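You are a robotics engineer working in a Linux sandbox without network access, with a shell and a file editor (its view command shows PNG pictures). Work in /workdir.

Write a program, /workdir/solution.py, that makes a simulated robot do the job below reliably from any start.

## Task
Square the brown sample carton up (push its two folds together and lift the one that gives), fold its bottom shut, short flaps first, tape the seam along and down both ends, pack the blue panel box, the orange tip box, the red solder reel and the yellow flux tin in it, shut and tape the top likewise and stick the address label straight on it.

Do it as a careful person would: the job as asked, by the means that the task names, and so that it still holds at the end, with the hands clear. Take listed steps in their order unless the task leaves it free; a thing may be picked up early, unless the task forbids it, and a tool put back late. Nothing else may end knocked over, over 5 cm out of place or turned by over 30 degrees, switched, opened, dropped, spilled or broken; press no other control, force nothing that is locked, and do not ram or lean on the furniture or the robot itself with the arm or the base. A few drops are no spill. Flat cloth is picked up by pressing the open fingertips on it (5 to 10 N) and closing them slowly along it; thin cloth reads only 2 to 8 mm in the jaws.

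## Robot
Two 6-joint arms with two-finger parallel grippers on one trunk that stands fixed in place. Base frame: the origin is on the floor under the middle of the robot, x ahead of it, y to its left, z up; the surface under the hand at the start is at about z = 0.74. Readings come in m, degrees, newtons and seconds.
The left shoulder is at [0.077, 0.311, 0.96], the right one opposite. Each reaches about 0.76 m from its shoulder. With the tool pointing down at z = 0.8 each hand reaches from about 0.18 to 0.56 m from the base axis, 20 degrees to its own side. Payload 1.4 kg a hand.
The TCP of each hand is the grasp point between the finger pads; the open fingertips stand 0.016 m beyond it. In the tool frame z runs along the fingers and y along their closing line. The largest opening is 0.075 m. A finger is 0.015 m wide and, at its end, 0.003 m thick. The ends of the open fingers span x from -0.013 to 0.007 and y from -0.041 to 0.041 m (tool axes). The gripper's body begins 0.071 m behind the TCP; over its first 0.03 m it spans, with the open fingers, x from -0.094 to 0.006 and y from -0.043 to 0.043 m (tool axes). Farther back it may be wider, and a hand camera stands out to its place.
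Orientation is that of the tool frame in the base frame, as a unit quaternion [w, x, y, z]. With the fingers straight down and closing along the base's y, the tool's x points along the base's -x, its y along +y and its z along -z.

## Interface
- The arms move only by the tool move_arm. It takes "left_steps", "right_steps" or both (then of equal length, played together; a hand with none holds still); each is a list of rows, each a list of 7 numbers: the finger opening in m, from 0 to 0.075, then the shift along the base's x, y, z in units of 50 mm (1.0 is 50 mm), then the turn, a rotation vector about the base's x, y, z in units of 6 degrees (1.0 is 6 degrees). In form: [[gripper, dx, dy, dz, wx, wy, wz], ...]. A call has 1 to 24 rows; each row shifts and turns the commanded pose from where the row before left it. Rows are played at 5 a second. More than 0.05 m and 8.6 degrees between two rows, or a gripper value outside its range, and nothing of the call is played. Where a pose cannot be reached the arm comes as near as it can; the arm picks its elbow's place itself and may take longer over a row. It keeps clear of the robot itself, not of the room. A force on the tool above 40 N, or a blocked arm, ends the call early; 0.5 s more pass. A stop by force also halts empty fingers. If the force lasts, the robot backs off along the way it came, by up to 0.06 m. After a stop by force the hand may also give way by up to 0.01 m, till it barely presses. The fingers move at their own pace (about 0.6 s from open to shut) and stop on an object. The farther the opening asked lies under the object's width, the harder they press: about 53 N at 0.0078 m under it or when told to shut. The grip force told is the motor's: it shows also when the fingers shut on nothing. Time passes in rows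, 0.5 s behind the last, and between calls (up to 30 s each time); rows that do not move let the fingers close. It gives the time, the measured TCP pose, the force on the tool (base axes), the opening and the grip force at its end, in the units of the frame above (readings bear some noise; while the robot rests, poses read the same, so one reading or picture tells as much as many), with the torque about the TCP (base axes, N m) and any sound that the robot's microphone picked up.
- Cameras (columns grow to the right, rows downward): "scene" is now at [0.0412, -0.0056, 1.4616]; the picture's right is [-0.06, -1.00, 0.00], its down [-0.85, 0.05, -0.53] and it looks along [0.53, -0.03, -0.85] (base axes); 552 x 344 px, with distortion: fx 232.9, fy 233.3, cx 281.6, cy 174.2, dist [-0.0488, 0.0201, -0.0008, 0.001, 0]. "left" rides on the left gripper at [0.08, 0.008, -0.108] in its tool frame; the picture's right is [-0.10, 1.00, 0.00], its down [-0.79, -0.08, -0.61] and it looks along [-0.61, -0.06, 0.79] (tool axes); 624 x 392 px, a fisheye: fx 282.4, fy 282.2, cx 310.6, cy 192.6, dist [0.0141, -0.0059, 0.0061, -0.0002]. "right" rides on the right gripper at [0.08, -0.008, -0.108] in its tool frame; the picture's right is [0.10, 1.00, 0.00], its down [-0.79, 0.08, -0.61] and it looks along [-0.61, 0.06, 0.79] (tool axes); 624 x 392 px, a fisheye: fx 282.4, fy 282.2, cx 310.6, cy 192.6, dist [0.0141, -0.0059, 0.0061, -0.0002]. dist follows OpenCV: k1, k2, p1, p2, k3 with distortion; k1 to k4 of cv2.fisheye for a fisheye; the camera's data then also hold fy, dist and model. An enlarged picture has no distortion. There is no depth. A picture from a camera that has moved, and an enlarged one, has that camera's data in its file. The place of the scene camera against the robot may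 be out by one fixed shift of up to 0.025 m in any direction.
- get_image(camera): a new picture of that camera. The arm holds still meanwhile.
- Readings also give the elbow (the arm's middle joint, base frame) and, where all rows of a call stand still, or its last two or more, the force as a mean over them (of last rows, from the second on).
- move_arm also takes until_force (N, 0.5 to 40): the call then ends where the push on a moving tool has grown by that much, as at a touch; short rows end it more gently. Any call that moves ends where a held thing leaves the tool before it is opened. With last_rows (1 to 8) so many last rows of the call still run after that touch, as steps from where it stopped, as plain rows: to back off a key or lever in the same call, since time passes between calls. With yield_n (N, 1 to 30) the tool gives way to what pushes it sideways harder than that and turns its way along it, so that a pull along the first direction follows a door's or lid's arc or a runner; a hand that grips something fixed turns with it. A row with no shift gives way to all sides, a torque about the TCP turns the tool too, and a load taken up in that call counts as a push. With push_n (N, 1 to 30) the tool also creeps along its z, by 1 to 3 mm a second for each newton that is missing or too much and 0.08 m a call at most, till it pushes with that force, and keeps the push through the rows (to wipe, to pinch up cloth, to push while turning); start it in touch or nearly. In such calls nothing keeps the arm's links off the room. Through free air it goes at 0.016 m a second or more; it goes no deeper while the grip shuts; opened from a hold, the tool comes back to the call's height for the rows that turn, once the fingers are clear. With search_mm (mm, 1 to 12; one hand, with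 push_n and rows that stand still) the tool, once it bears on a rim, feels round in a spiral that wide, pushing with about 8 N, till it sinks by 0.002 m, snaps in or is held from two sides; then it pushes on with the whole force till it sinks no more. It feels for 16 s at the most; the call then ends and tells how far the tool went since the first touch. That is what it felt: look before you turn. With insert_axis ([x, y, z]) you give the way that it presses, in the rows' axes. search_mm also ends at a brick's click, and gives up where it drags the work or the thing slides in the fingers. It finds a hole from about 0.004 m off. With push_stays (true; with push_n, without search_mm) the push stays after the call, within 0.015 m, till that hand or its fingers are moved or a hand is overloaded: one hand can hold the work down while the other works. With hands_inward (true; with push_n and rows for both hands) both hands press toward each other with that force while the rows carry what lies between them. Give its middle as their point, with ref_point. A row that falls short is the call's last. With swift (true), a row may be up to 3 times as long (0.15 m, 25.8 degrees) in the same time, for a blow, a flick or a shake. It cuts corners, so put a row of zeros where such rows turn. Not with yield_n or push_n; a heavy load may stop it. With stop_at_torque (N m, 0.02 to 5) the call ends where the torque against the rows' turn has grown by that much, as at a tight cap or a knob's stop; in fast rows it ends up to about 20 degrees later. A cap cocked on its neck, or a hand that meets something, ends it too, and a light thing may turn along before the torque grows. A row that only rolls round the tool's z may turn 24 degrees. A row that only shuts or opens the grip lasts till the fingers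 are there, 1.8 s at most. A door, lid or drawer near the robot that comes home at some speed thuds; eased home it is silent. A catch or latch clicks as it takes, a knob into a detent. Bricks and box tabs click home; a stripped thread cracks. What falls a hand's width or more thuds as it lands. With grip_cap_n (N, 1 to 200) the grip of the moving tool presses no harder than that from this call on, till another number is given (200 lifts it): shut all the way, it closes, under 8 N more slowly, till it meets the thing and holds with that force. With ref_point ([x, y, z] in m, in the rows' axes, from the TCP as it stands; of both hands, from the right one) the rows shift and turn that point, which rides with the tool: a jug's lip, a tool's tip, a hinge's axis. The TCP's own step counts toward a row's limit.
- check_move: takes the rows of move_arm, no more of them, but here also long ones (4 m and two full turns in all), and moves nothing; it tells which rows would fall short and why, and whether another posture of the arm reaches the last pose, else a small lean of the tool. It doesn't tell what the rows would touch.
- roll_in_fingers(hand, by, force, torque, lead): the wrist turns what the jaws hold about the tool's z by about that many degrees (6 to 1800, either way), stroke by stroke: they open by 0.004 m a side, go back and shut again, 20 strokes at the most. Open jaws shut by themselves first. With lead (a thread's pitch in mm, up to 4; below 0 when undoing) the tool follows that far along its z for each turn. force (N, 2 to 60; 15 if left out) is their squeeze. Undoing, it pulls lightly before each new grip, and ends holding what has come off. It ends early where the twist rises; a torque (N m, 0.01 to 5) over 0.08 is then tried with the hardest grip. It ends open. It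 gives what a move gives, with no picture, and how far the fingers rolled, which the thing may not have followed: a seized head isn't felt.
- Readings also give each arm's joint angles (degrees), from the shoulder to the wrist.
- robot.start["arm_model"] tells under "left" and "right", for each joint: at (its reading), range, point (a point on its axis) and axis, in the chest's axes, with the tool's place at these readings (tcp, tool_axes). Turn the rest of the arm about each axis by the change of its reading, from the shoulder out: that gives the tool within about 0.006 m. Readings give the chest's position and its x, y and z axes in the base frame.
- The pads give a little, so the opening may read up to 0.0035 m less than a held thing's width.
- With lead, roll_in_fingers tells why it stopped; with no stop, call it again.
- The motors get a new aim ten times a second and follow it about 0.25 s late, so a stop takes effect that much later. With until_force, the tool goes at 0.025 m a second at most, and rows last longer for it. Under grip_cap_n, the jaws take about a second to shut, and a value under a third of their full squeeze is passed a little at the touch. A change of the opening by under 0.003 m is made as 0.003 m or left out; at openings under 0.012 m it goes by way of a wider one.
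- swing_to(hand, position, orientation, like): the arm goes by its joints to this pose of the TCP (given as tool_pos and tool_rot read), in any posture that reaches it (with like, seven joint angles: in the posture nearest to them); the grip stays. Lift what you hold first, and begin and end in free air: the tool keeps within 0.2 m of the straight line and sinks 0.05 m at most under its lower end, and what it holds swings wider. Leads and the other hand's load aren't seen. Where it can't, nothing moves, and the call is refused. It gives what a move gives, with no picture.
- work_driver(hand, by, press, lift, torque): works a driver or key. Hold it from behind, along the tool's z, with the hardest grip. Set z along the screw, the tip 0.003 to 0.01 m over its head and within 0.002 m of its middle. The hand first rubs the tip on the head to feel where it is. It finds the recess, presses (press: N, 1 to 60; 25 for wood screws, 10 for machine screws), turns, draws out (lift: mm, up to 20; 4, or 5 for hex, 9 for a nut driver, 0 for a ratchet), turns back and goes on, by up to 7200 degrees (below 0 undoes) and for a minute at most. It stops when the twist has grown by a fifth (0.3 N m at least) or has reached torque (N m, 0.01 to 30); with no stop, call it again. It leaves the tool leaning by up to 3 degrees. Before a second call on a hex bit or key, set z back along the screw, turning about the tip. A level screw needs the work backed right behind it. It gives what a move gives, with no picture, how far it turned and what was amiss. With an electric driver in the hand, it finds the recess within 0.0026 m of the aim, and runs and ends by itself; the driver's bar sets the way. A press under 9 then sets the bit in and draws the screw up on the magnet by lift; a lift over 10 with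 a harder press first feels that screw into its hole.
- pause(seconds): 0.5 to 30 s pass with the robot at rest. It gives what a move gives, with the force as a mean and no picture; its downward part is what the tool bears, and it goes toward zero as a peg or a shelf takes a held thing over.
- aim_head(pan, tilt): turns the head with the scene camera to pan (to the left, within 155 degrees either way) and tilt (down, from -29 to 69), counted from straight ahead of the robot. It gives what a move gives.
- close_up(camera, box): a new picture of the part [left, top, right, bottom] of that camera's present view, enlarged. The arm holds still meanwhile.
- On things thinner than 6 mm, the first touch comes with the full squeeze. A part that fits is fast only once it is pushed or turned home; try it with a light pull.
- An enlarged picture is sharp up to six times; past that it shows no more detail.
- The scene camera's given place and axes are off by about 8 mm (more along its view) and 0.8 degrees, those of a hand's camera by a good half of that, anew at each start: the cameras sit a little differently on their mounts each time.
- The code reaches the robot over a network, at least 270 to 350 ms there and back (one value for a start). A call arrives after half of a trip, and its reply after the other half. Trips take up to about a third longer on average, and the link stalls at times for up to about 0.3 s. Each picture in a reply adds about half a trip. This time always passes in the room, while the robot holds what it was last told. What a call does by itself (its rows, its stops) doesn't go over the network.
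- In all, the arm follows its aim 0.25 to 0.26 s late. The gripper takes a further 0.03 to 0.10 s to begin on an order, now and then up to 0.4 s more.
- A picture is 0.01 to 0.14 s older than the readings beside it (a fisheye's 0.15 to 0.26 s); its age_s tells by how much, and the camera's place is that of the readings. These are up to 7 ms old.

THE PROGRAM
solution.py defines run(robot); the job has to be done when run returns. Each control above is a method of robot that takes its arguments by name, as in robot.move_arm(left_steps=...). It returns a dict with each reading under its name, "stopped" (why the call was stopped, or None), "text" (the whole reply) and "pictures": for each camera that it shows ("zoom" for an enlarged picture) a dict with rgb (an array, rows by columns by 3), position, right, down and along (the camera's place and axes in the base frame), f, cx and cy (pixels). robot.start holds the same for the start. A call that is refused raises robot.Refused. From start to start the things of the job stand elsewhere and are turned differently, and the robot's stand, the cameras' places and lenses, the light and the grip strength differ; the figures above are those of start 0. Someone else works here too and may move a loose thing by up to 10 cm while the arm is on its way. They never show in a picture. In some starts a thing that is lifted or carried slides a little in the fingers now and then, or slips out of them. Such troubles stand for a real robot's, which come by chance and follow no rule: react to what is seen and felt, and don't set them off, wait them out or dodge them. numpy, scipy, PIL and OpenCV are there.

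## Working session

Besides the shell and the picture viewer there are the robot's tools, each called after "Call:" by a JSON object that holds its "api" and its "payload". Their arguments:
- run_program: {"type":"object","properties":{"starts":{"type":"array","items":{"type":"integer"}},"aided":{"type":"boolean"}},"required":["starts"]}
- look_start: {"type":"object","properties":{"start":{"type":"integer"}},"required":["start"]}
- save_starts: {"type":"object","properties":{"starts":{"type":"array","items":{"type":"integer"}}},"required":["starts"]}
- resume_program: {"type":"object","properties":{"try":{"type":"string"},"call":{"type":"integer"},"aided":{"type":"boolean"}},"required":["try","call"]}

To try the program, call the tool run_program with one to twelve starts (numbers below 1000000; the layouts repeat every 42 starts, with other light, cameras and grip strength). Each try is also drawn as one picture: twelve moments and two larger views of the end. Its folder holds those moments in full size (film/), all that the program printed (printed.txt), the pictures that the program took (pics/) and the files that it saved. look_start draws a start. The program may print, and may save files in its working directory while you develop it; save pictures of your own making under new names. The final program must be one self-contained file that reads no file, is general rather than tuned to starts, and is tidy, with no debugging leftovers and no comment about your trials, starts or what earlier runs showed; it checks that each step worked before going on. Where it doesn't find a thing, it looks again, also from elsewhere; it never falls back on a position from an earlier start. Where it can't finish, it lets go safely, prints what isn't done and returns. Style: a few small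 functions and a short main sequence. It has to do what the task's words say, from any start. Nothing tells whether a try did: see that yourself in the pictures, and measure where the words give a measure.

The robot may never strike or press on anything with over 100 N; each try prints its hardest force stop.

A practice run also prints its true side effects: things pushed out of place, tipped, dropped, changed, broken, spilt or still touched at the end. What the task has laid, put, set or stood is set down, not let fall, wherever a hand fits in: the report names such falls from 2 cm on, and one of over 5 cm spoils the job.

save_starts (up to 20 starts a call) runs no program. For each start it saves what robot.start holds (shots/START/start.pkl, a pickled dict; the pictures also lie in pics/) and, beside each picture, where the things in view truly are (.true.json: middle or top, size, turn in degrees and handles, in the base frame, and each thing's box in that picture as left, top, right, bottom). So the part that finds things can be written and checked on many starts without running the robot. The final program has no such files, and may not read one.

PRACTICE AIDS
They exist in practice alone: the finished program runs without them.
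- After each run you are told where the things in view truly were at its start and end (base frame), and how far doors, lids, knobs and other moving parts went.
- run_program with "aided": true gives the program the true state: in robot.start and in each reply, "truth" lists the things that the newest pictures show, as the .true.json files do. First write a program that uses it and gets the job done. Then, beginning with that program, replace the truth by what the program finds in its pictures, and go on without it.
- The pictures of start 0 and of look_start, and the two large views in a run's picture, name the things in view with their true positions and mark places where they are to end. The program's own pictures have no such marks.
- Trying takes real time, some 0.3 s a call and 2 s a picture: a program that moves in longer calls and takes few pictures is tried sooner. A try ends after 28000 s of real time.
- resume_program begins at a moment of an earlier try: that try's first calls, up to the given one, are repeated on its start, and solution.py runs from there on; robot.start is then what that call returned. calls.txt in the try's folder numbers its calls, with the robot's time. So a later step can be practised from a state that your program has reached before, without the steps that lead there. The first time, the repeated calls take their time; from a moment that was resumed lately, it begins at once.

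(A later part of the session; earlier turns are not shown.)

```bash
cd /workdir && cat src/f_square.py src/g_carry.py dev/dbg.py dev/x2.py dev/mk
```

```text
# ---------------------------------------------------------------- squaring the carton up

def flat_room(bench, spot):
    """How far the flat carton would lie from the nearest thing."""
    grid = np.array(list(product(np.linspace(-.186, .186, 13), np.linspace(-.123, .123, 9), [.01])))
    return bench.room(spot.at() + grid @ spot.axes.T, CARTON)


def at_folds(bench, spot):
    """The fingertips on the table beside the flat carton's two folds, and their score."""
    def way(hand, tilt, lean):
        inward = SIDE[hand] * spot.axes[:, 0]
        axes = leaning(-spot.axes[:, 1], tilt, inward, lean + 6 * (hand == 'left'))
        return [touching(spot.at(0, -.01, .001) - .198 * inward, axes, -Z)]
    return together(way, bench.obstacles(CARTON), (0, 12, -12), (22,))


def place_to_open(bench):
    """The spot near the flat carton's own that leaves most room for it and the hands."""
    spot = bench.spots[CARTON]
    spots = [Spot(x, y, yaw) for x in np.arange(max(.3, bench.near + .1), .53, .02)
             for y in np.arange(-.12, .13, .015) for yaw in range(-120, -59, 10)]

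    def score(goal):
        halfway = flat_room(bench, spot.toward(goal, .5))
        return min(flat_room(bench, goal) / .02, 1) + min(halfway / .04, 0) - (
            goal.apart(spot) + 1.5 * abs(goal.x - .38) + abs(goal.yaw + 90) / 200)

    spots = sorted([spot] * int(abs(spot.yaw + 90) < 30) + spots, key=score)[-120:]
    return max(spots, key=lambda goal: score(goal) + 2 * at_folds(bench, goal)[1] + .15 * (goal is spot))


def drag_flat(bench, goal):
    """Two fingertips press on the flat carton and slide it toward the goal."""
    def plan(spot):
        end = spot.toward(goal, min(1, 60 / (abs(goal.yaw - spot.yaw) + 1)))
        across = heading(-90 - (end.yaw - spot.yaw) / 2 - spot.yaw)[:2] * vec(.11, .08)

        def way(hand, tilt, turn):
            axes = leaning(heading(180 - SIDE[hand] * turn), tilt)
            aims = [touching(spot.toward(end, part).at(*-SIDE[hand] * across, .008), axes, -Z) for part in (0, .33, .67, 1)]
            pull = unit(aims[-1].point - aims[0].point + 1e-6)
            return [aims[0].moved(.05 * Z), aims[0].pressing(-5 * Z), *(aim.pressing(2 * pull - 5 * Z) for aim in aims[1:]),
                    aims[-1].moved(.05 * Z)]
        return together(way, bench.obstacles(CARTON), (10, 25), (20, 50))[0]

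    spot = bench.spots[CARTON]
    bench.arms.glide(*bench.approach(CARTON, plan), step=.008)
    bench.spots[CARTON] = spot.toward(goal, min(1, 60 / (abs(goal.yaw - spot.yaw) + 1)))
    bench.find(CARTON)


def lay_out(bench):
    """Brings the flat carton, its print to the right, to where it can be opened."""
    spot = bench.find(CARTON)
    plain = [bench.detail.share([spot.shifted(turn=turn).box((.04, .17), (-.025, .025), (.007, .008)).corners()], 'card')
             for turn in (0, 180)]
    if plain[0] > plain[1]:
        bench.spots[CARTON] = spot._replace(yaw=wrap(spot.yaw + 270) - 90)
    for _ in range(6):
        goal = place_to_open(bench)
        if goal.apart(bench.spots[CARTON]) < .012:
            return
        drag_flat(bench, goal)


def lift_fold(bench):
    """Pushes the two folds together and lifts the right one."""
    arms = bench.arms

    def plan(spot):
        tips = at_folds(bench, spot)[0][0]
        return [{hand: aim.moved(height * Z) for hand, aim in tips.items()} for height in (.06, .012, -.008)]

    stages = bench.approach(CARTON, plan)
    arms.follow(stages[0], within=.003)
    arms.glide(stages[1], step=.004)
    spot = bench.spots[CARTON]
    along, away, _ = spot.axes.T
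    left, right = (aim.moved((arms.point(hand, aim.at)[2] - aim.point[2] + rise) * Z + SIDE[hand] * .016 * along)
                   for (hand, aim), rise in zip(stages[1].items(), (-.001, .002)))
    for angle, force in ((0, 0), (0, 10), (0, 25), (2, 25), (5, 25), (9, 22), (15, 15), (25, 9), (40, 5), (55, 4), (72, 3)):
        fold = right.moved(.15 * ((cos(angle) - 1) * along + sin(angle) * Z)).pressing(-force * along)
        arms.glide({'left': left.pressing(force * along - Z), 'right': fold._replace(axes=rot(away, angle / 3) @ fold.axes)},
                   step=.005)
    arms.glide({'left': left.moved(.06 * Z - .04 * along), 'right': arms.aim['right'].moved(.03 * Z + .1 * along)})
    bench.kinds[CARTON], bench.spots[CARTON] = Tube(), spot.shifted(-.075)._replace(bend=40)
    if bench.find(CARTON).bend < 15:
        bench.kinds[CARTON], bench.spots[CARTON] = Flat(), bench.spots[CARTON].shifted(.075)._replace(bend=0)


def overbend(bench, most):
    """Takes the upper right edge between open fingers and holds it past square till the creases have set."""
    arms = bench.arms

    def edge(spot, angle, push=0., down=0., off=0.):
        along, away, _ = spot.axes.T
        point = spot.at(.11, -.01, .002) + .152 * (cos(angle) * along + sin(angle) * Z)
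        depth = .015 * cos(angle / 2) / sin(angle / 2) - off
        return Aim(point - depth * (cos(angle / 2) * along + sin(angle / 2) * Z),
                   leaning(-away, 8, -along, min(55, 90 - angle / 2)), .03, push=-push * along - down * Z)

    def plan(spot):
        along, away, _ = spot.axes.T
        foot = touching(spot.at(-.114, -.01, .003), leaning(-away, 0, along, 32), along)
        return [{'left': foot.moved(.04 * Z - .025 * along), 'right': edge(spot, spot.bend, off=.06)},
                {'left': foot.moved(-.008 * along), 'right': edge(spot, spot.bend, off=.005)},
                *({'left': foot.pressing(1.5 * along), 'right': edge(spot, angle, 2, max(0, angle - 62) / 4)}
                  for angle in np.linspace(spot.bend, 92, 5)),
                {'left': foot.moved(.01 * Z - .02 * along)}, {'left': foot.moved(.1 * Z - .06 * along)},
                {'left': foot.moved(.17 * Z - .17 * along)}]

    for stage in bench.approach(CARTON, plan):
        arms.glide(stage, step=.01)
    spot = bench.spots[CARTON]
    for angle in np.linspace(100, most, 5):
        arms.glide({'right': edge(spot, angle, 1.5, 17 - angle / 10)}, step=.008)
    arms.wait(25)
    for angle in np.linspace(most - 12, 92, 4):
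        arms.glide({'right': edge(spot, angle, 0, 1.5)}, step=.008)
    arms.glide({'right': edge(spot, 90, off=.06)})
    bench.spots[CARTON] = spot._replace(bend=90)
    bench.find(CARTON)


def square_up(bench):
    for _ in range(4):
        if isinstance(bench.kinds[CARTON], Flat):
            lay_out(bench)
            lift_fold(bench)
    for most in (145, 150, 155):
        if isinstance(bench.kinds[CARTON], Tube) and bench.spots[CARTON].bend < 84:
            overbend(bench, most)
    if bench.spots[CARTON].bend < 80:
        raise Trouble('the carton does not open')


# ---------------------------------------------------------------- moving the squared carton

BOTTOM_UP, UPRIGHT = .171, .1                           # the height of the upper creases


def work_spot(bench, yaw):
    """A place that suits both arms, and where the carton has room to turn."""
    def score(spot):
        return min(bench.room(spot.at(z=.02)[None], CARTON), .19) - .25 * norm(spot.at() - vec(.41, -.02, TABLE))
    return max((Spot(x, y, yaw) for x in np.arange(max(.3, bench.near + .135), .52, .01)
                for y in np.arange(-.12, .12, .01)), key=score)


def pinched(bench, path, half, force):
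    """Stages that carry the carton between two fingertips; path lists their middle and the way from left to right."""
    def way(hand, lean, tilt, roll):
        def aim(middle, azimuth, off=0.):
            inward, away = SIDE[hand] * heading(azimuth), heading(azimuth + 90)
            axes = rot(np.cross(away, Z), tilt) @ leaning(heading(180 + SIDE[hand] * roll), 0, inward, lean)
            return touching(middle - (half + off) * inward, axes, inward).pressing(force * inward * (off == 0))
        return [aim(*path[0], .04).moved(.03 * Z), aim(*path[0], .012), *(aim(*place) for place in path),
                aim(*path[-1], .012), aim(*path[-1], .04).moved(.03 * Z)]
    return together(way, bench.obstacles(CARTON), (30, 24), (0, 15, -15, 30, -30, 45, -45), (50, 42, 65))


def carry(bench, plan):
    stages = bench.approach(CARTON, lambda spot: plan(spot)[0])
    bench.arms.follow(stages[0])
    bench.arms.glide(*stages[1:], step=.008)


def tip_over(bench, hold, reach, rest, goal):
    """Lifts the carton by a point (y, z) of its end walls, so that it swings round, and sets it down at the goal.

    reach is the point's distance from the farthest lower edge, and rest its height afterwards.
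    """
    def plan(spot):
        start, azimuth = spot.at(0, *hold), wrap(spot.yaw + 90, 180) - 90
        roll, level = -np.sign(hold[0]) * spot.axes[:, 1], spot.at(0, hold[0])
        high = level + .05 * roll + (reach + .022) * Z
        path = [(point, azimuth) for point in (start, level + (reach - .017) * Z, level + .02 * roll + (reach + .008) * Z)]
        path += [(high + part * (goal.at(z=reach + .012) - high), azimuth + part * (goal.yaw - azimuth)) for part in (0, .5, 1)]
        return pinched(bench, path + [(goal.at(z=rest), goal.yaw)], LENGTH / 2, 4.5)
    carry(bench, plan)


def stand_up(bench):
    goal = work_spot(bench, -90)
    tip_over(bench, (-.036, .0785), .177, .159, goal)
    bench.kinds[CARTON], bench.spots[CARTON] = Standing(BOTTOM_UP, 'short'), goal
    bench.find(CARTON)


def bring(bench, yaw):
    """Slides and turns the standing carton to the work spot, at this yaw."""
    for _ in range(7):
        goal = work_spot(bench, yaw)
        if bench.spots[CARTON].apart(goal) < .018:
            return

        def stroke(spot):
            sense = np.sign(goal.yaw - spot.yaw)
            azimuth = wrap(spot.yaw + 88 + 8 * sense, 90) - 88 - 8 * sense
            turn = np.clip(goal.yaw - spot.yaw, -138 - azimuth, -36 - azimuth)
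            return azimuth, goal._replace(yaw=spot.yaw + turn, bend=spot.bend)

        def plan(spot):
            azimuth, end = stroke(spot)
            places = [spot.toward(end, part) for part in np.linspace(0, 1, 7)]
            path = [(place.at(z=bench.kinds[CARTON].rim - .025 + .004 * (place is not places[0])),
                     azimuth + place.yaw - spot.yaw) for place in places]
            return pinched(bench, path, LENGTH / 2 if abs(sin(azimuth - spot.yaw)) < .5 else WIDTH / 2, 6)

        carry(bench, plan)
        bench.spots[CARTON] = stroke(bench.spots[CARTON])[1]
        bench.find(CARTON)
    raise Trouble('the carton does not come to its place')


# ---- development hooks
import pickle, time, traceback
np.set_printoptions(precision=4, suppress=True, linewidth=220)
class D: n=0; truth={}; fresh={}; pics=[]; hist={}; t=0; keep=0; tag=''
def log(*a):
    s=' '.join(str(np.round(x,4)) if isinstance(x,(np.ndarray,float)) else '(%.3f,%.3f,%.0f)'%x if isinstance(x,Spot) else str(x) for x in a)
    open('log.txt','a').write(s+'\n')
def mm(v): return np.round(np.asarray(v)*1000).astype(int)
_call=Arms.call
def call(s,name,**k):
    r=_call(s,name,**k); D.n+=1; D.t=r.get('t',D.t)
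    T={t['name'].replace('brown sample carton','C'):t for t in r.get('truth',[])}
    if r.get('pictures'):
        D.fresh=T; D.truth.update(T)
        if D.keep:
            for pic in r['pictures'].values(): D.pics.append(dict(n=D.n,tag=D.tag,pic=pic,truth=T,reading={k:v for k,v in s.reading.items() if k not in('pictures','text','truth','arm_model')}))
    extra=[l for l in r['text'].split('\n') if not l.startswith(('left_','right_','chest','head','t: ','left joints','right joints','truth','stops so far'))]
    if extra and name not in('close_up','get_image') and extra!=['heard: rip']: log('  !',D.n,name,str(extra)[:230])
    return r
Arms.call=call
def st(a,tag=''):
    o=[f'#{D.n} t={D.t}',tag]
    for h in SIDE:
        if h in a.aim: o+=[h[0].upper(),mm(a.point(h,a.aim[h].at)),'e',mm(a.point(h,a.aim[h].at)-a.aim[h].point),'F',np.round(a.reading[h+'_ft_force']).astype(int),'w',a.width(h)]
    log(*o)
def ct():
    c=D.fresh.get('C'); o=[]
    if c: o+=['C',c['centre'],c['yaw'],c['tilt']]
    o+=[''.join(w[0] for w in k.split()[1:])+'=%d'%t['now'] for k,t in sorted(D.fresh.items()) if 'now' in t]
    log('    true',*o)
def dump(): pickle.dump(D.pics,open('pics.pkl','wb'))
def true_spot(name,T=None):
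    T=T or D.truth; t=T.get({CARTON:'C',GUN:'red tape gun'}.get(name,name))
    if not t: return None
    s=Spot(*t['centre'][:2],t['yaw'])
    return s.shifted(.075) if name==CARTON else s
def errors(b):
    o=[]
    for n,s in b.spots.items():
        t=true_spot(n); p=b.kinds[n].period
        o.append(n.split()[-1]+(' ?' if not t else ' %d,%d,%d'%(*mm(s.at()-t.at())[:2],wrap(s.yaw-t.yaw,p) if p else 0)))
    return ' | '.join(o)
def mark(b,name):
    a=b.arms; robot=a.robot; a.robot=None; a.reading={k:v for k,v in a.reading.items() if k not in('pictures','truth','arm_model')}
    w=b.whole; keep=w.colour,w.picture; w.colour=np.zeros(w.colour.shape,np.uint8); w.picture={k:v for k,v in w.picture.items() if k!='rgb'}
    import io,zlib
    class P(pickle.Pickler):
        def persistent_id(s,o): return o.__name__ if isinstance(o,type) and globals().get(o.__name__) is o else None
    f=io.BytesIO(); P(f).dump((D.n,b)); D.hist[name]=(D.n,zlib.compress(f.getvalue())); a.robot=robot; w.colour,w.picture=keep
    pickle.dump(D.hist,open('state.pkl','wb')); log('== %s  call %d  t=%.0f'%(name,D.n,D.t))
def unmark(blob,robot=None):
    import io,zlib
    class U(pickle.Unpickler):
        def persistent_load(s,n): return globals()[n]
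    D.n,b=U(io.BytesIO(zlib.decompress(blob))).load(); b.arms.robot=robot; return b
def run(robot):
    D.keep=1; t=time.time()
    try:
        b=Bench(Arms(robot)); b.calibrate(); D.tag='survey'; b.survey()
        log(b.fix,'edges',mm([b.near,b.back,b.left,b.right])); log(errors(b)); mark(b,'survey')
    except Exception: log(traceback.format_exc()[-600:])
    log('real %.0f'%(time.time()-t)); dump()
#!/bin/bash
cd /workdir; cat src/*.py "$@" > solution.py; python3 -m py_compile solution.py && python3 dev/names.py solution.py && date +%T
```

```bash
cd /workdir && cat dev/rig.py | sed -n 100,330p; cat dev/e20.py dev/e21.py dev/e22.py dev/e23.py
```

```text
    return (np.asarray(tip)-R@A(-.003,0,.016),R,w)
def peek(g,tag='',P=A(.39,0,.80),half=.19):
    pic=zoom_at(g,'scene',P,half); g.st(tag); g.ct(); return pic

def tipof(g,h):
    p,R=g.pose(h); return p+R@A(-.003,0,.016)
KP=A(80,80,80,10,10,10)
def jac(h,q):
    p,R=fk(h,q); J=np.zeros((6,6))
    for j in range(6):
        d=np.array(q,float); d[j]+=.01; p2,R2=fk(h,d); J[:3,j]=(p2-p)/np.radians(.01); J[3:,j]=rv(R2@R.T)/np.radians(.01)
    return J
def loaded(h,pose,F,at=None,T=np.zeros(3)):
    """command that makes the hand at pose push with F at point at"""
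    p,R=pose[:2]; q=ik(h,p,R); at=p+R@A(-.003,0,.016) if at is None else at
    tau=jac(h,q).T@np.r_[F,np.cross(at-p,F)+T]
    return (*fk(h,q+np.degrees(tau/KP)),*pose[2:])
def springF(g,h):
    q=np.delete(g.last[h+'_joint angles'],2); qc=ik(h,*g.cmd[h][:2])
    return np.round(qc-q,1),np.round(np.linalg.solve(jac(h,q).T,KP*np.radians(qc-q)),1)
def resync(g):
    for h in SIDE: g.cmd[h]=(*g.pose(h),g.cmd[h][2])
def cpose(g):
    C=g.truth['C']; u=rot(Z,C['yaw'])@X; return A(*C['centre'][:2],.74),u,np.cross(Z,u)
ROL=A(.141,-.05,0)
def ggrasp(phi,flip,gx,gz=0.):
    z=A(np.sin(np.radians(phi)),0,-np.cos(np.radians(phi)))
    return A(gx,-.017,gz),frame(z,X if flip else -X)
def gunpose(P,m,beta):
    b=np.radians(beta); x=-(np.cos(b)*Z+np.sin(b)*m); y=np.sin(b)*Z-np.cos(b)*m
    R=np.column_stack([x,y,np.cross(x,y)]); return P-R@ROL,R
def comp(a,b,w=None): return (a[0]+a[1]@b[0],a[1]@b[1],w)
def up(a,dz,w=None): return (a[0]+Z*dz,a[1],w)
def guntruth(g):
    if 'red tape gun' not in g.truth: peek(g,'gun',A(.47,-.33,.78),.2)
    t=g.truth['red tape gun']; return A(*t['centre']),rot(Z,t['yaw'])
def gt(g):
    t=g.truth.get('red tape gun'); log('    gun',t)
GCOM=A(.015,0,-.003)
def gunhand(G,k,F=np.zeros(3),W=4.):
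    pose=comp(G,k,0); P=G[0]+G[1]@ROL; c=G[0]+G[1]@GCOM
    return loaded('right',pose,F,P,np.cross(c-P,W*Z)+0) if W==0 else loaded('right',pose,F+W*Z,P,np.cross(c-P,W*Z))
def gunread(g,k):
    p,R=g.pose('right'); Rg=R@k[1].T; return p-Rg@k[0],Rg
def roller(g,k):
    p,R=gunread(g,k); return p+R@ROL
def jmove(g,h,pose,n=8,**k):
    q0=ik(h,*g.cmd[h][:2]); q1=ik(h,*pose[:2]); w=pose[2] if len(pose)>2 else None
    return g.hand(h,[(*fk(h,q0+(q1-q0)*t),w) for t in np.linspace(0,1,n+1)[1:]],**k)
def wrench(g,h):
    q=np.delete(g.last[h+'_joint angles'],2); qc=ik(h,*g.cmd[h][:2]); return np.round(qc-q,1)

CORNER=A(.006,0,.015)
def sidehand(h,P,u,F,lean=30,roll=50,Fx=0*Z):
    """closed fingertips' corner at P, pushing along the carton's axis u (u points right)"""
    s=SIDE[h]; n=s*u; v=np.cross(Z,u)
    R=rot(np.cross(Z,n),-lean)@frame(-Z,-v*np.cos(np.radians(roll))+n*np.sin(np.radians(roll)))
    return loaded(h,(P-R@CORNER,R,0),F*n+Fx,P)
def both(c,u,half,F,**k):
    return {h:sidehand(h,c-SIDE[h]*half*u,u,F,**k) for h in SIDE}
def path2(L): return {h:[x[h] for x in L] for h in SIDE}
def stand(g):
    """standing carton: centre on table, u (to the right wall), v"""
    T=g.truth; a,b=A(*T['C left wall']['centre']),A(*T['C right wall']['centre'])
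    c=(a+b)/2; c[2]=.74; u=unit((b-a)*A(1,1,0)); return c,u,np.cross(Z,u)
def vee(H,u,th,F,off=0,w=.03):
    v=np.cross(Z,u); t=np.radians(th); e=H+.152*(np.cos(t)*u+np.sin(t)*Z); b=np.cos(t/2)*u+np.sin(t/2)*Z
    return loaded('right',tipat(e-b*((w/2)/np.tan(t/2)-off),rot(v,min(55,90-th/2))@frame(-Z,-v),w),F)
def through(g,tries=4,**k):
    """go on after stops for a lost hold"""
    for i in range(tries):
        if g.go(**k): return True
        for h in SIDE:
            if isinstance(k.get(h),list): k[h]=k[h][min(g.done,len(k[h])-1):]
def crease(a): return np.interp(a,[-5,10,35,90,140],[0,.26,.26,.17,.13])
def shortf(c,u,zh,a,r,k=1,lean=15,inpl=1.5,off=0):
    o={}; v=np.cross(Z,u)
    for h,s in SIDE.items():
        n=s*u; t=np.radians(a); R=rot(np.cross(Z,n),-lean)@rot(u,20)@frame(-Z,-v); nn=np.cos(t)*n-np.sin(t)*Z; e=np.sin(t)*n+np.cos(t)*Z
        o[h]=loaded(h,tipat(A(*c[:2],zh)-.112*n+r*e-(.005+off)*nn-.005*v,R,0),k*(nn*crease(a)/r-e*inpl*(a>5)*(a<80)))
    return o
def longf(c,u,zh,a,r,k=1,lean=30,inpl=2,off=0,near='right',dy=.015):
    o={}; v=np.cross(Z,u)
    for h,s in SIDE.items():
        n=v if h==near else -v; t=np.radians(a); R=rot(v,-s*lean)@rot(u,25)@frame(-Z,-v); nn=np.cos(t)*n-np.sin(t)*Z; e=np.sin(t)*n+np.cos(t)*Z
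        o[h]=loaded(h,tipat(A(*c[:2],zh)-.0765*n+r*e-(.004+.008*np.cos(t)+off)*nn-s*dy*u,R,0),k*(nn*1.5*crease(a)/r-e*inpl*(a>5)*(a<80)))
    return o
def longf(c,u,zh,a,r,k=1,inpl=1.5,off=0,M=1.5):
    o={}; v=np.cross(Z,u); t=np.radians(a)
    for h,s in SIDE.items():
        n=-s*v; nn=np.cos(t)*n-np.sin(t)*Z; e=np.sin(t)*n+np.cos(t)*Z
        R=rot(u,22-min(a,90)/9 if h=='left' else 25+min(a,90)/4.5)@rot(v,-s*32)@frame(-Z,-s*u)
        over=.011*max(0,1-a/40)*(h=='left')
        o[h]=loaded(h,tipat(A(*c[:2],zh)-.0765*n+r*e-(.005+over+off)*nn,R,0),k*(nn*M*crease(a)/r-e*inpl*(a>5)*(a<80)))
    return o
def long1(c,u,zh,h,a,r=.06,k=1,off=0,M=1.5,dz=0):
    """hand h folds its long flap, the other backs the opposite wall"""
    v=np.cross(Z,u); t=np.radians(a); o={}; s=SIDE[h]; n=-s*v
    ori=lambda h,p: rot(u,p)@rot(v,-SIDE[h]*32)@frame(-Z,-SIDE[h]*u)
    nn=np.cos(t)*n-np.sin(t)*Z; e=np.sin(t)*n+np.cos(t)*Z; C=A(*c[:2],zh+dz)
    F=k*(nn*M*crease(a)/r-e*3*np.interp(a,[0,10,45,80],[0,1,.5,0]))
    over=.011*max(0,1-a/40)*(h=='left')
    o[h]=loaded(h,tipat(C-.0765*n+r*e-(.005+over+off)*nn,ori(h,22-min(a,90)/9 if h=='left' else 25+min(a,90)/6),0),F)
    b='left' if h=='right' else 'right'
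    o[b]=loaded(b,tipat(C+(.0785+.003+off+.011*(b=='left'))*n-.02*Z,ori(b,18 if b=='left' else 38),0),-n*(F@n))
    return o
def ori(n,lean,tilt,xdir):
    """tool down, tip leaning toward n by lean and toward -xdir by tilt; tool x near xdir"""
    return rot(np.cross(Z,n),-lean)@rot(np.cross(Z,-xdir),-tilt)@frame(-Z,xdir)
def longg(c,u,zh,a,r,k=1,inpl=2.5,off=0,M=1.5,dz=0):
    o={}; v=np.cross(Z,u); t=np.radians(a)
    for h,s in SIDE.items():
        n=-s*v; nn=np.cos(t)*n-np.sin(t)*Z; e=np.sin(t)*n+np.cos(t)*Z
        R=ori(n,22+min(a,90)/9,28,-u) if h=='left' else ori(n,30+min(a,90)/9,0,u)
        o[h]=loaded(h,tipat(A(*c[:2],zh+dz)-.0765*n+r*e-(.005+off)*nn,R,0),k*(nn*M*crease(a)/r-e*inpl*np.interp(a,[0,10,45,80],[0,1,.6,0])))
    return o
def tipforce(h,pose,dq):
    p,R=pose[:2]; J=jac(h,ik(h,p,R)); d=R@A(-.003,0,.016); Jt=J[:3]+np.cross(J[3:].T,d).T
    return np.linalg.lstsq(Jt.T,KP*np.radians(dq),rcond=None)[0]
def track(g,ways,tol=.004,cap=14,reps=4,gain=.8,fresh=False,verbose=True,**opt):
    """ways: list of {hand: pose}; the command runs ahead of the wish by what the arm was seen to lag"""
    B=g.mem.setdefault('bias',{})
    if fresh: B.clear()
    for w in ways:
        for i in range(reps):
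            q={h:ik(h,*w[h][:2]) for h in w}
            g.go(**{h:(*fk(h,q[h]+B.get(h,0)),w[h][2]) for h in w},**{'step':.012,**opt})
            err={h:tipof(g,h)-w[h][0]-w[h][1]@A(-.003,0,.016) for h in w}; full=False
            for h in w:
                b=B.get(h,0)+gain*(q[h]-ik(h,*g.pose(h))); f=np.linalg.norm(tipforce(h,w[h],b))
                B[h]=b*min(1,cap/max(f,1e-6)); full|=f>cap
            if max(map(np.linalg.norm,err.values()))<tol: break
        if verbose: log('  tr',i+1,*[x for h in w for x in (h[0],np.round(err[h]*1000).astype(int),np.round(tipforce(h,w[h],B[h]),1))])
    return not full
def longt(c,u,zh,a,r,off=0,dz=0):
    o={}; v=np.cross(Z,u); t=np.radians(a)
    for h,s in SIDE.items():
        n=-s*v; nn=np.cos(t)*n-np.sin(t)*Z; e=np.sin(t)*n+np.cos(t)*Z
        R=ori(n,22+min(a,90)/9,28,-u) if h=='left' else ori(n,30+min(a,90)/9,0,u)
        o[h]=tipat(A(*c[:2],zh+dz)-.0765*n+r*e-(.005+off)*nn,R,0)
    return o
def holdp(c,u,zh,a,s=-.085,r=.056,dz=0,tilt=42):
    t=np.radians(a); v=np.cross(Z,u)
    return tipat(A(*c[:2],zh+dz+r*np.cos(t)+.003*np.sin(t))+s*u,ori(v,0,tilt,-u),min(.075,2*(.0765-r*np.sin(t)+.003*np.cos(t))))
def getgun(g):
    G=(A(.419,-.306,.769),rot(Z,10))
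    k=ggrasp(20,0,-.085,-.002); jmove(g,'right',up(comp(G,k),.25,.06)); g.hand('right',up(comp(G,k),.08))
    g.shot('right'); G=guntruth(g); gt(g); a=comp(G,k); g.hand('right',[up(a,.08),up(a,0)]); g.grip('right',0)
    c=G[0]+G[1]@A(.037,.0075,0)
    def turned(d): R=rot(Z,d); return c+R@(G[0]-c),R@G[1]
    g.hand('right',[up(comp(turned(d),k),.004) for d in (15,30,45,55)],turn=4)
    g.grip('right',.06); g.hand('right',up(g.cmd['right'],.12)); g.shot('right'); gt(g)
    G=guntruth(g); k=ggrasp(10,1,-.05,-.004); a=comp(G,k)
    jmove(g,'right',up(a,.12,.06)); g.hand('right',up(a,0)); g.grip('right',0); g.st('grip'); g.mem['k']=k; g.mem['G']=G
    g.hand('right',up(a,.2),step=.015)
TIP=A(-.003,0,.016)
FRIC=A(1,1,1,.15,.15,.15)
def jat(h,q,at):
    J=jac(h,q); J[:3]+=np.cross(J[3:].T,fk(h,q)[1]@at).T; return J
def servo(g,ways,tol=.004,cap=14,reps=3,gain=.8,fresh=False,verbose=True,**opt):
    """ways: list of {hand: (p,R,w[,at,F])}: the point at is held to its path, except along F, where it presses"""
    B=g.mem.setdefault('bias',{})
    if fresh: B.clear()
    for w in ways:
        w={h:(*x,TIP,0*Z) if len(x)==3 else x for h,x in w.items()}
        q={h:ik(h,*w[h][:2]) for h in w}; J={h:jat(h,q[h],w[h][3]) for h in w}
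        for i in range(reps):
            if not g.go(**{h:(*fk(h,q[h]+B.get(h,0)+np.degrees(J[h][:3].T@w[h][4]/KP)),w[h][2]) for h in w},**{'step':.012,**opt}): log('STOP',g.last['stopped'])
            err={}; full=False; out=[]
            for h,(p,R,_,at,F) in w.items():
                pm,Rm=g.pose(h); e=np.r_[p+R@at-pm-Rm@at,rv(R@Rm.T)]; raw=e[:3].copy()
                K=np.linalg.inv(J[h]@np.diag(1/KP)@J[h].T)
                if F.any():
                    n=np.r_[unit(F),0,0,0]; e-=n*(n@K@e)/(n@K@n); err[h]=raw-unit(F)*(raw@unit(F))
                else: err[h]=raw
                b=B.get(h,0)+gain*np.degrees(np.linalg.solve(J[h],e))
                f=np.linalg.lstsq(J[h][:3].T/FRIC[:,None],KP*np.radians(b)/FRIC,rcond=None)[0]
                B[h]=b*min(1,cap/max(np.linalg.norm(f),1e-6)); full|=np.linalg.norm(f)>cap
                out+=[h[0],np.round(-raw*1000).astype(int),np.round(f+F,1)]
            if max(map(np.linalg.norm,err.values()))<tol: break
        if verbose: log('  sv',g.n,i+1,*out)
    return not full
def gunway(k,P,m,b,F=0*Z):
    p,R,_=comp(gunpose(P,m,b),k); return (p,R,0,R.T@(P-p),F)
def line(a,b,r,n): return np.c_[np.linspace(a,b,n),np.full(n,r)]
def handballs(w):
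    o=[line((-.044,0,-.11),(-.044,0,-.166),.04,3),line((0,0,-.13),(.09,0,-.125),.012,5),A((.09,0,-.125,.024))]
    for s in (1,-1):
        y=s*w/2
        o+=[line((.003,y+s*.002,.013),(-.003,y+s*.015,-.06),0,7),line((-.006,y+s*.002,.013),(-.085,y+s*.015,-.06),0,7),line((-.01,s*.028,-.086),(-.078,s*.028,-.086),.021,3)]
        o[-3][:,3]=o[-2][:,3]=np.linspace(.003,.014,7)
    return np.vstack(o)
def place(B,p,R): return np.c_[B[:,:3]@R.T+p,B[:,3]]
def armballs(h,p,R,w):
    q=ik(h,p,R); _,_,(s,e,f,g)=fk(h,q,True); n=unit(np.cross(np.cross(f-e,e-s),f-e))
    return np.vstack([line(s,e,.042,7),line(e+.03*n,f,.042,7),A((*e,.055)),line(f,g,.045,2),place(handballs(w),p,R)])
GUN=np.vstack([line((-.14,-.017,0),(-.02,-.017,0),.02,6),A((.141,-.05,0,.02),(.09,-.03,0,.03))]+[A((.037+.028*np.cos(a),.0075+.028*np.sin(a),0,.033)) for a in np.arange(6)*np.pi/3])
def gap(a,b): return (np.linalg.norm(a[:,None,:3]-b[None,:,:3],axis=2)-a[:,3:]-b[None,:,3]).min()
def boxgap(a,c,half,R=np.eye(3)):
    d=np.abs((a[:,:3]-c)@R)-half; return (np.linalg.norm(np.maximum(d,0),axis=1)+np.minimum(d.max(1),0)-a[:,3]).min()
def bodygap(a): return min(boxgap(a,A(0,0,.88),A(.15,.4,.025)),boxgap(a,A(0,0,1.2),A(.03,.03,.3)))
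def run(robot):
    g=Rig(robot); P=A(.43,-.03,.88); zh=.9125
    c,u,v=(A(.388,-.023,.74),-Y,X)
    pin=lambda c,u,z,w: tipat(c+.0765*np.cross(Z,u)+z*Z,ori(np.cross(Z,u),0,42,-u),w)
    g.go(right=(A(.3,-.3,1.06),rot(Y,-30)@DOWN,0),left=[pin(c,u,.29,.04),pin(c,u,.222,.04)]); g.grip('left',0)
    c2=A(.45,-.03,.74)
    g.go(left=[pin(c+(c2-c)*t*t,rot(Z,57*t)@u,.222,0) for t in np.linspace(0,1,6)],step=.01,turn=3)
    g.grip('left',.04); u=rot(Z,57)@u; g.go(left=pin(c2,u,.29,.04)); peek(g,'turned',P,.17)
    c,u,v=stand(g); g.mem['c']=c,u
    def Lf(a,r=.06,off=0,dz=0):
        o={}; t=np.radians(a)
        for h,s in SIDE.items():
            n=-s*v; nn=np.cos(t)*n-np.sin(t)*Z; e=np.sin(t)*n+np.cos(t)*Z
            R=ori(n,22+min(a,90)/9,35,-u) if h=='left' else ori(n,30+min(a,90)/9,-15,u)
            o[h]=tipat(A(*c[:2],zh+dz)-.0765*n+r*e-(.005+off)*nn,R,0)
        return o
    g.go(**path2([Lf(0,off=.025,dz=.05),Lf(0,off=.025),Lf(0)]),step=.015)
    servo(g,[Lf(a,.06 if a<70 else .055) for a in (0,10,20,30,40,50,60,70,80,90)],verbose=False,fresh=True); peek(g,'fold',P,.17)
    g.call('pause',seconds=10)
    g.go(**path2([Lf(a,off=.012) for a in (80,55,30)]+[Lf(0,off=.025,dz=.05)]),step=.012); peek(g,'out',P,.17)
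    c,u,v=stand(g) if 'C left wall' in g.truth and 'C right wall' in g.truth else (c,u,v); g.mem['c']=c,u
    getgun(g); k=g.mem['k']; m=-u; top=A(*c[:2],zh+.002)+.005*v
    jmove(g,'right',gunway(k,top+.19*u+.03*Z,m,0)[:3],turn=5)
    g.go(left=[holdp(c,u,zh,45,dz=.08),holdp(c,u,zh,45,dz=.01)])
    servo(g,[{'left':holdp(c,u,zh,a)} for a in (45,55,65,75,85)]+[{'left':(*holdp(c,u,zh,90),TIP,-5*Z)}],fresh=True,cap=20,verbose=False); peek(g,'held',P,.2)
    W=lambda s,z,F=0*Z,b=0: {'right':gunway(k,top+s*m+z*Z,m,b,F)}
    servo(g,[W(-.17,-.02),W(-.14,-.05),W(-.13,-.05)],verbose=False)
    servo(g,[W(-.124,z,4*m) for z in (-.05,-.035,-.02,-.005)]+[W(-.12,.009,3*m-3*Z)]+[W(s,.0125,-6*Z) for s in (-.105,-.08,-.05,-.02,.01)],verbose=False); peek(g,'along',P,.2); gt(g)
    g.go(left=holdp(c,u,zh,90,dz=.005),step=.01); g.go(left=holdp(c,u,zh,90,dz=.04,s=-.10))
    H=lambda s,y,dz: tipat(top+s*m+y*v+dz*Z,ori(-v,32,30,-u),0)
    g.go(left=[H(.09,.07,.04),H(.02,.056,.04),H(.02,.054,.012)]); g.mem['bias'].pop('left')
    servo(g,[{'left':H(.02,.054,.008)},{'left':(*H(.02,.054,.002),TIP,-4*Z)},{'left':(*H(.02,.054,.002),TIP,-14*Z)}],verbose=False); peek(g,'hold2',P,.17)
    servo(g,[W(s,.0125,-6*Z,b) for s,b in ((.03,8),(.05,16),(.075,25),(.095,33),(.11,40))]); peek(g,'end',P,.17); gt(g)
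    servo(g,[W(.11+.0125*np.sin(t),.0125*np.cos(t),-5*(Z*np.cos(t)+m*np.sin(t)),45) for t in np.radians([20,40,60,85])]); peek(g,'corner',P,.17)
    servo(g,[W(.124,z,-6*m,50) for z in (-.015,-.03,-.045,-.055)]); peek(g,'down',P,.17); gt(g)
def run(robot):
    g=Rig(robot); P=A(.43,-.03,.88); zh=.9125
    c,u=g.mem['c']; v=np.cross(Z,u)
    g.hand('right',up(g.cmd['right'],.2),step=.015); k=g.mem['k']; m=-u; top=A(*c[:2],zh+.002)+.005*v
    g.hand('right',up(g.cmd['right'],.02)); jmove(g,'right',gunway(k,A(.5,-.36,.98),rot(Z,110)@X,0)[:3],turn=5); g.hand('right',gunway(k,top+.16*u+.09*Z,m,0)[:3],turn=5)
    g.go(left=[holdp(c,u,zh,45,dz=.08),holdp(c,u,zh,45,dz=.01)])
    servo(g,[{'left':holdp(c,u,zh,a)} for a in (45,55,65,75,85)]+[{'left':(*holdp(c,u,zh,90),TIP,-5*Z)}],fresh=True,cap=20,verbose=False); peek(g,'held',P,.2)
    W=lambda s,z,F=0*Z,b=0: {'right':gunway(k,top+s*m+z*Z,m,b,F)}
    servo(g,[W(-.155,.03),W(-.15,-.02),W(-.14,-.05),W(-.13,-.05)],verbose=False)
    servo(g,[W(-.124,z,4*m) for z in (-.05,-.035,-.02,-.005)]+[W(-.12,.009,3*m-3*Z)]+[W(s,.0125,-6*Z) for s in (-.105,-.08,-.05,-.02,.01)],verbose=False); peek(g,'along',P,.2); gt(g)
    g.go(left=holdp(c,u,zh,90,dz=.005),step=.01); g.go(left=holdp(c,u,zh,90,dz=.04,s=-.10))
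    H=lambda s,y,dz: tipat(top+s*m+y*v+dz*Z,ori(-v,32,30,-u),0)
    g.go(left=[H(.09,.07,.04),H(.02,.056,.04),H(.02,.054,.012)]); g.mem['bias'].pop('left')
    servo(g,[{'left':H(.02,.054,.008)},{'left':(*H(.02,.054,.002),TIP,-4*Z)},{'left':(*H(.02,.054,.002),TIP,-14*Z)}],verbose=False); peek(g,'hold2',P,.17)
    servo(g,[W(s,.0125,-6*Z,b) for s,b in ((.03,8),(.05,16),(.075,25),(.095,33),(.11,40))]); peek(g,'end',P,.17); gt(g)
    servo(g,[W(.11+.0125*np.sin(t),.0125*np.cos(t),-5*(Z*np.cos(t)+m*np.sin(t)),45) for t in np.radians([20,40,60,85])]); peek(g,'corner',P,.17)
    servo(g,[W(.124,z,-6*m,50) for z in (-.015,-.03,-.045,-.055)]); peek(g,'down',P,.17); gt(g)
def run(robot):
    g=Rig(robot); P=A(.36,.03,.88); zh=.9125
    c,u=g.mem['c']; v=np.cross(Z,u); k=g.mem['k']; m=-u; top=A(*c[:2],zh+.002)+.005*v
    W=lambda s,z,F=0*Z,b=0: {'right':gunway(k,top+s*m+z*Z,m,b,F)}
    for z,b in ((-.03,50),(-.03,56),(-.03,62),(-.03,68),(-.015,68),(-.005,68),(-.02,68),(-.035,68),(-.05,68)):
        servo(g,[W(.124,z,-6*m,b)],verbose=False,reps=2); r=roller(g,k)-top; log(g.n,'z,b',z,b,'s %.4f v %.4f z %.4f'%(r@m,r@v,r@Z),np.round(g.force('right')@m))
    zoom_at(g,'scene',P,.08)
def run(robot):
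    g=Rig(robot); P=A(.42,0,.90); zh=.9125
    c,u=g.mem['c']; v=np.cross(Z,u); k=g.mem['k']; m=-u; top=A(*c[:2],zh+.002)+.005*v
    W=lambda s,z,F=0*Z,b=0: {'right':gunway(k,top+s*m+z*Z,m,b,F)}
    for s,b in ((.01,-10),(.03,-10),(.03,-20),(.05,-20),(.05,-28),(.07,-28),(.07,-35),(.09,-35)):
        if ik('right',*W(s,.0125,b=b)['right'][:2]) is None: log('no ik',s,b); break
        servo(g,[W(s,.0125,-6*Z,b)],verbose=False,reps=2); r=roller(g,k)-top; log(g.n,'s,b',s,b,'s %.4f v %.4f z %.4f'%(r@m,r@v,r@Z),np.round(g.force('right')@Z))
    zoom_at(g,'scene',P,.1)
    g.hand('right',up(g.cmd['right'],.04)); g.hand('right',(g.cmd['right'][0]+.06*m,None,None)); zoom_at(g,'scene',P,.1)
    g.hand('right',(g.cmd['right'][0]+.06*m,None,None)); zoom_at(g,'scene',P,.1)
```

```bash
cd /workdir && cat dev/lib.py dev/offline.py dev/v dev/last dev/tile.py; cat /tmp/t.py; ls runs | tail -20; cat shots/0/pics/000_scene.true.json | python3 -c "import json,sys; d=json.load(sys.stdin); [print(x) for x in (d if isinstance(d,list) else d.get('things',d))]"
```

```text
import glob,pickle,sys,time
for f in sorted(glob.glob('/workdir/src/*.py'))+['/workdir/dev/dbg.py']: exec(compile(open(f).read(),f,'exec'))
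PAL=np.array([(200,140,80),(255,0,0),(128,128,128),(90,150,200),(20,80,150),(0,140,255),(0,0,255),(0,255,255),(0,0,0),(255,255,255)],np.uint8)
def pics(pat): return [(d,pickle.load(open(d+'/pics.pkl','rb'))) for d in sorted(glob.glob('/workdir/runs/'+pat))]
def overlay(v,looks,K=1,im=None,col=(0,255,0)):
    im=cv2.resize(v.picture['rgb'][...,::-1],None,fx=K,fy=K) if im is None else im
    for c,S in looks:
        for s in S: cv2.polylines(im,[cv2.convexHull(np.clip((v.project(s)+.5)*K,-1e4,1e4).astype(np.int32))],True,col)
    return im
def tile(ims,cols,w,h=None):
    h=h or w*5//8; ims=[cv2.resize(i,(w,h),interpolation=cv2.INTER_AREA) for i in ims]; ims+=[ims[0]*0]*(-len(ims)%cols)
    cv2.imwrite('/workdir/view/a.png',np.vstack([np.hstack(ims[i:i+cols]) for i in range(0,len(ims),cols)]))
exec(open('/workdir/dev/lib.py').read())
import json,os
os.makedirs('/tmp/fake',exist_ok=True); os.chdir('/tmp/fake')
def truth(s):
    o={}
    for c in ('left','right','scene'):
        d=json.load(open(f'/workdir/shots/{s}/pics/000_{c}.true.json'))
        for t in d['things']: o[t['name'].replace('brown sample carton','C')]=t
    return o
exec(open('/workdir/dev/fake.py').read().split("if __name__")[0].replace("S={}; exec(open('/workdir/solution.py').read(),S);","S=globals();"))
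SCORES=[]
class Dry(Bench):
    def __init__(s,n):
        T=truth(n); s.arms=Arms(Fake(n)); s.kinds={GUN:Gun(),CARTON:Flat(),FEEDER:Feeder(),**ITEMS}; s.n=n
        if 'C' not in T: t=T['C inside']; T['C']=dict(centre=Spot(*t['top'][:2],t['yaw']).at(0,.042),yaw=t['yaw'])
        if 'red tape gun' not in T: T['red tape gun']=dict(centre=(.369,-.356),yaw=10)
        s.spots={k:true_spot(k,T) for k in s.kinds}; g=s.spots[GUN]; s.near=max(.18,g.x-.195); far=g.x+.5; s.back=far-.21; s.left=g.y+.865; s.right=g.y-.32
        s.furniture=[Box(vec(s.near+.35,0,TABLE-.1),vec(.36,1,.1)),Box(vec(far,(s.left+s.right)/2,.9),vec(.21,.24,.16)),Box(vec(.5,s.left+.22,1),vec(1,.2,1))]
        s.park()
    def find(s,name): return s.spots[name]
_tog=together
def together(*a,**k):
    r=_tog(*a,**k); SCORES.append(r[1]); return r
def F(s): return '(%.2f,%.2f,%.0f)'%s[:3]
#!/bin/bash
# tile the last run's pictures: v cols width pattern [n-th last run]
cd /workdir; R=$(dev/last ${4:-1}); python3 dev/tile.py view/a.png $1 $2 $(ls $R/pics/*.png | grep -v /000_ | grep -E "${3:-.}")
#!/bin/bash
ls -d /workdir/runs/* | sort | tail -${1:-1} | head -1
import sys, cv2, numpy as np, glob, os
def tile(files, out, cols=2, w=None, label=True):
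    ims=[]
    for f in files:
        im=cv2.imread(f)
        if w: im=cv2.resize(im,(w,int(im.shape[0]*w/im.shape[1])),interpolation=cv2.INTER_CUBIC if w>im.shape[1] else cv2.INTER_AREA)
        if label:
            t=os.path.basename(f)[:-4]
            if 'shots' in f: t=f.split('/')[1]
            cv2.putText(im,t,(3,13),0,0.45,(0,0,0),3); cv2.putText(im,t,(3,13),0,0.45,(0,255,255),1)
        ims.append(im)
    H=max(i.shape[0] for i in ims); W=max(i.shape[1] for i in ims)
    rows=(len(ims)+cols-1)//cols
    o=np.zeros((rows*H,cols*W,3),np.uint8)
    for k,i in enumerate(ims):
        o[k//cols*H:k//cols*H+i.shape[0],k%cols*W:k%cols*W+i.shape[1]]=i
    cv2.imwrite(out,o)
if __name__=='__main__':
    out=sys.argv[1]; cols=int(sys.argv[2]); w=int(sys.argv[3]) or None
    tile(sys.argv[4:],out,cols,w)
exec(open('/workdir/dev/offline.py').read())
for n in range(20):
    t=time.time(); b=Dry(n); s=b.spots[CARTON]; g=place_to_open(b); o=[n,F(s),F(g),'room',mm(flat_room(b,g)),'c %.2f'%at_folds(b,g)[1]]
    try:
        b.spots[CARTON]=g.shifted(-.075)._replace(bend=90); b.kinds[CARTON]=Tube(); w=work_spot(b,-90); o+=['work',F(w),mm(b.room(w.at(z=.02)[None],CARTON))]
        SCORES.clear(); stand_up(b); bring(b,-40); bring(b,-220); bring(b,-270); o+=[np.round(SCORES,2)]
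    except Trouble as e: o+=[e,np.round(SCORES,2)]
    print(*o,'%.0fs'%(time.time()-t))
039_start0
040_start0
041_start0
042_start0
043_start1
043_start13
043_start15
043_start2
043_start8
043_start9
044_start14
044_start15
044_start2
044_start7
045_start1
045_start13
045_start6
046_start1
046_start13
046_start6
{'name': 'brown sample carton', 'centre': [0.383, 0.045, 0.742], 'size': [0.22, 0.096, 0.004], 'yaw': -84.0, 'tilt': 0, 'foot_top_z': [0.74, 0.743]}
{'name': 'blue panel box', 'centre': [0.605, 0.133, 0.759], 'size': [0.08, 0.046, 0.038], 'yaw': -42.0, 'tilt': 0, 'foot_top_z': [0.74, 0.778], 'box': [223, 136, 247, 162]}
{'name': 'brown sample carton inside', 'top': [0.341, 0.041, 0.818], 'size': [0.208, 0.138], 'yaw': -84.0}
{'name': 'orange tip box', 'centre': [0.675, -0.425, 0.752], 'size': [0.1, 0.032, 0.024], 'yaw': 100.0, 'tilt': 0, 'foot_top_z': [0.74, 0.764], 'box': [361, 122, 389, 136]}
{'name': 'red solder reel', 'centre': [0.546, 0.259, 0.756], 'size': [0.052, 0.052, 0.032], 'yaw': 84.0, 'tilt': 0, 'foot_top_z': [0.74, 0.772], 'box': [191, 156, 209, 172]}
{'name': 'yellow flux tin', 'centre': [0.498, -0.507, 0.755], 'size': [0.048, 0.048, 0.03], 'yaw': 174.0, 'tilt': 0, 'foot_top_z': [0.74, 0.77], 'box': [402, 157, 419, 172]}
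{'name': 'address label', 'centre': [0.324, 0.3, 0.815], 'size': [0.062, 0.1, 0.0], 'yaw': -103.0, 'tilt': 0, 'foot_top_z': [0.814, 0.816], 'box': [154, 199, 187, 235]}
{'name': 'label feeder', 'centre': [0.356, 0.293, 0.777], 'size': [0.12, 0.118, 0.075], 'yaw': -103.0, 'tilt': 0, 'foot_top_z': [0.74, 0.815], 'box': [150, 187, 207, 234]}
{'name': 'red tape gun', 'centre': [0.419, -0.306, 0.769], 'size': [0.307, 0.125, 0.058], 'yaw': 10.0, 'tilt': 0, 'foot_top_z': [0.74, 0.798], 'handles': [[0.33, -0.339, 0.769]], 'box': [340, 142, 394, 228]}
{'name': 'brown sample carton right bottom flap', 'centre': [0.32, -0.148, 0.744], 'handles': [[0.288, -0.127, 0.744]], 'moves': 'turns', 'axis': [-0.1, 0.99, -0.03], 'pivot': [0.358, -0.144, 0.744], 'now': -0.0, 'shut_open': [90.0, 0.0]}
{'name': 'brown sample carton back bottom flap', 'centre': [0.313, -0.113, 0.751], 'handles': [[0.287, -0.152, 0.751]], 'moves': 'turns', 'axis': [0.1, -0.99, 0.0], 'pivot': [0.351, -0.109, 0.751], 'now': 0.0, 'shut_open': [90.0, 0.0], 'box': [275, 204, 346, 237]}
{'name': 'brown sample carton right wall', 'centre': [0.402, -0.139, 0.744], 'moves': 'turns', 'axis': [-0.99, -0.1, 0.0], 'pivot': [0.394, -0.064, 0.743], 'now': 2.0, 'shut_open': [90.0, 0.0]}
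```

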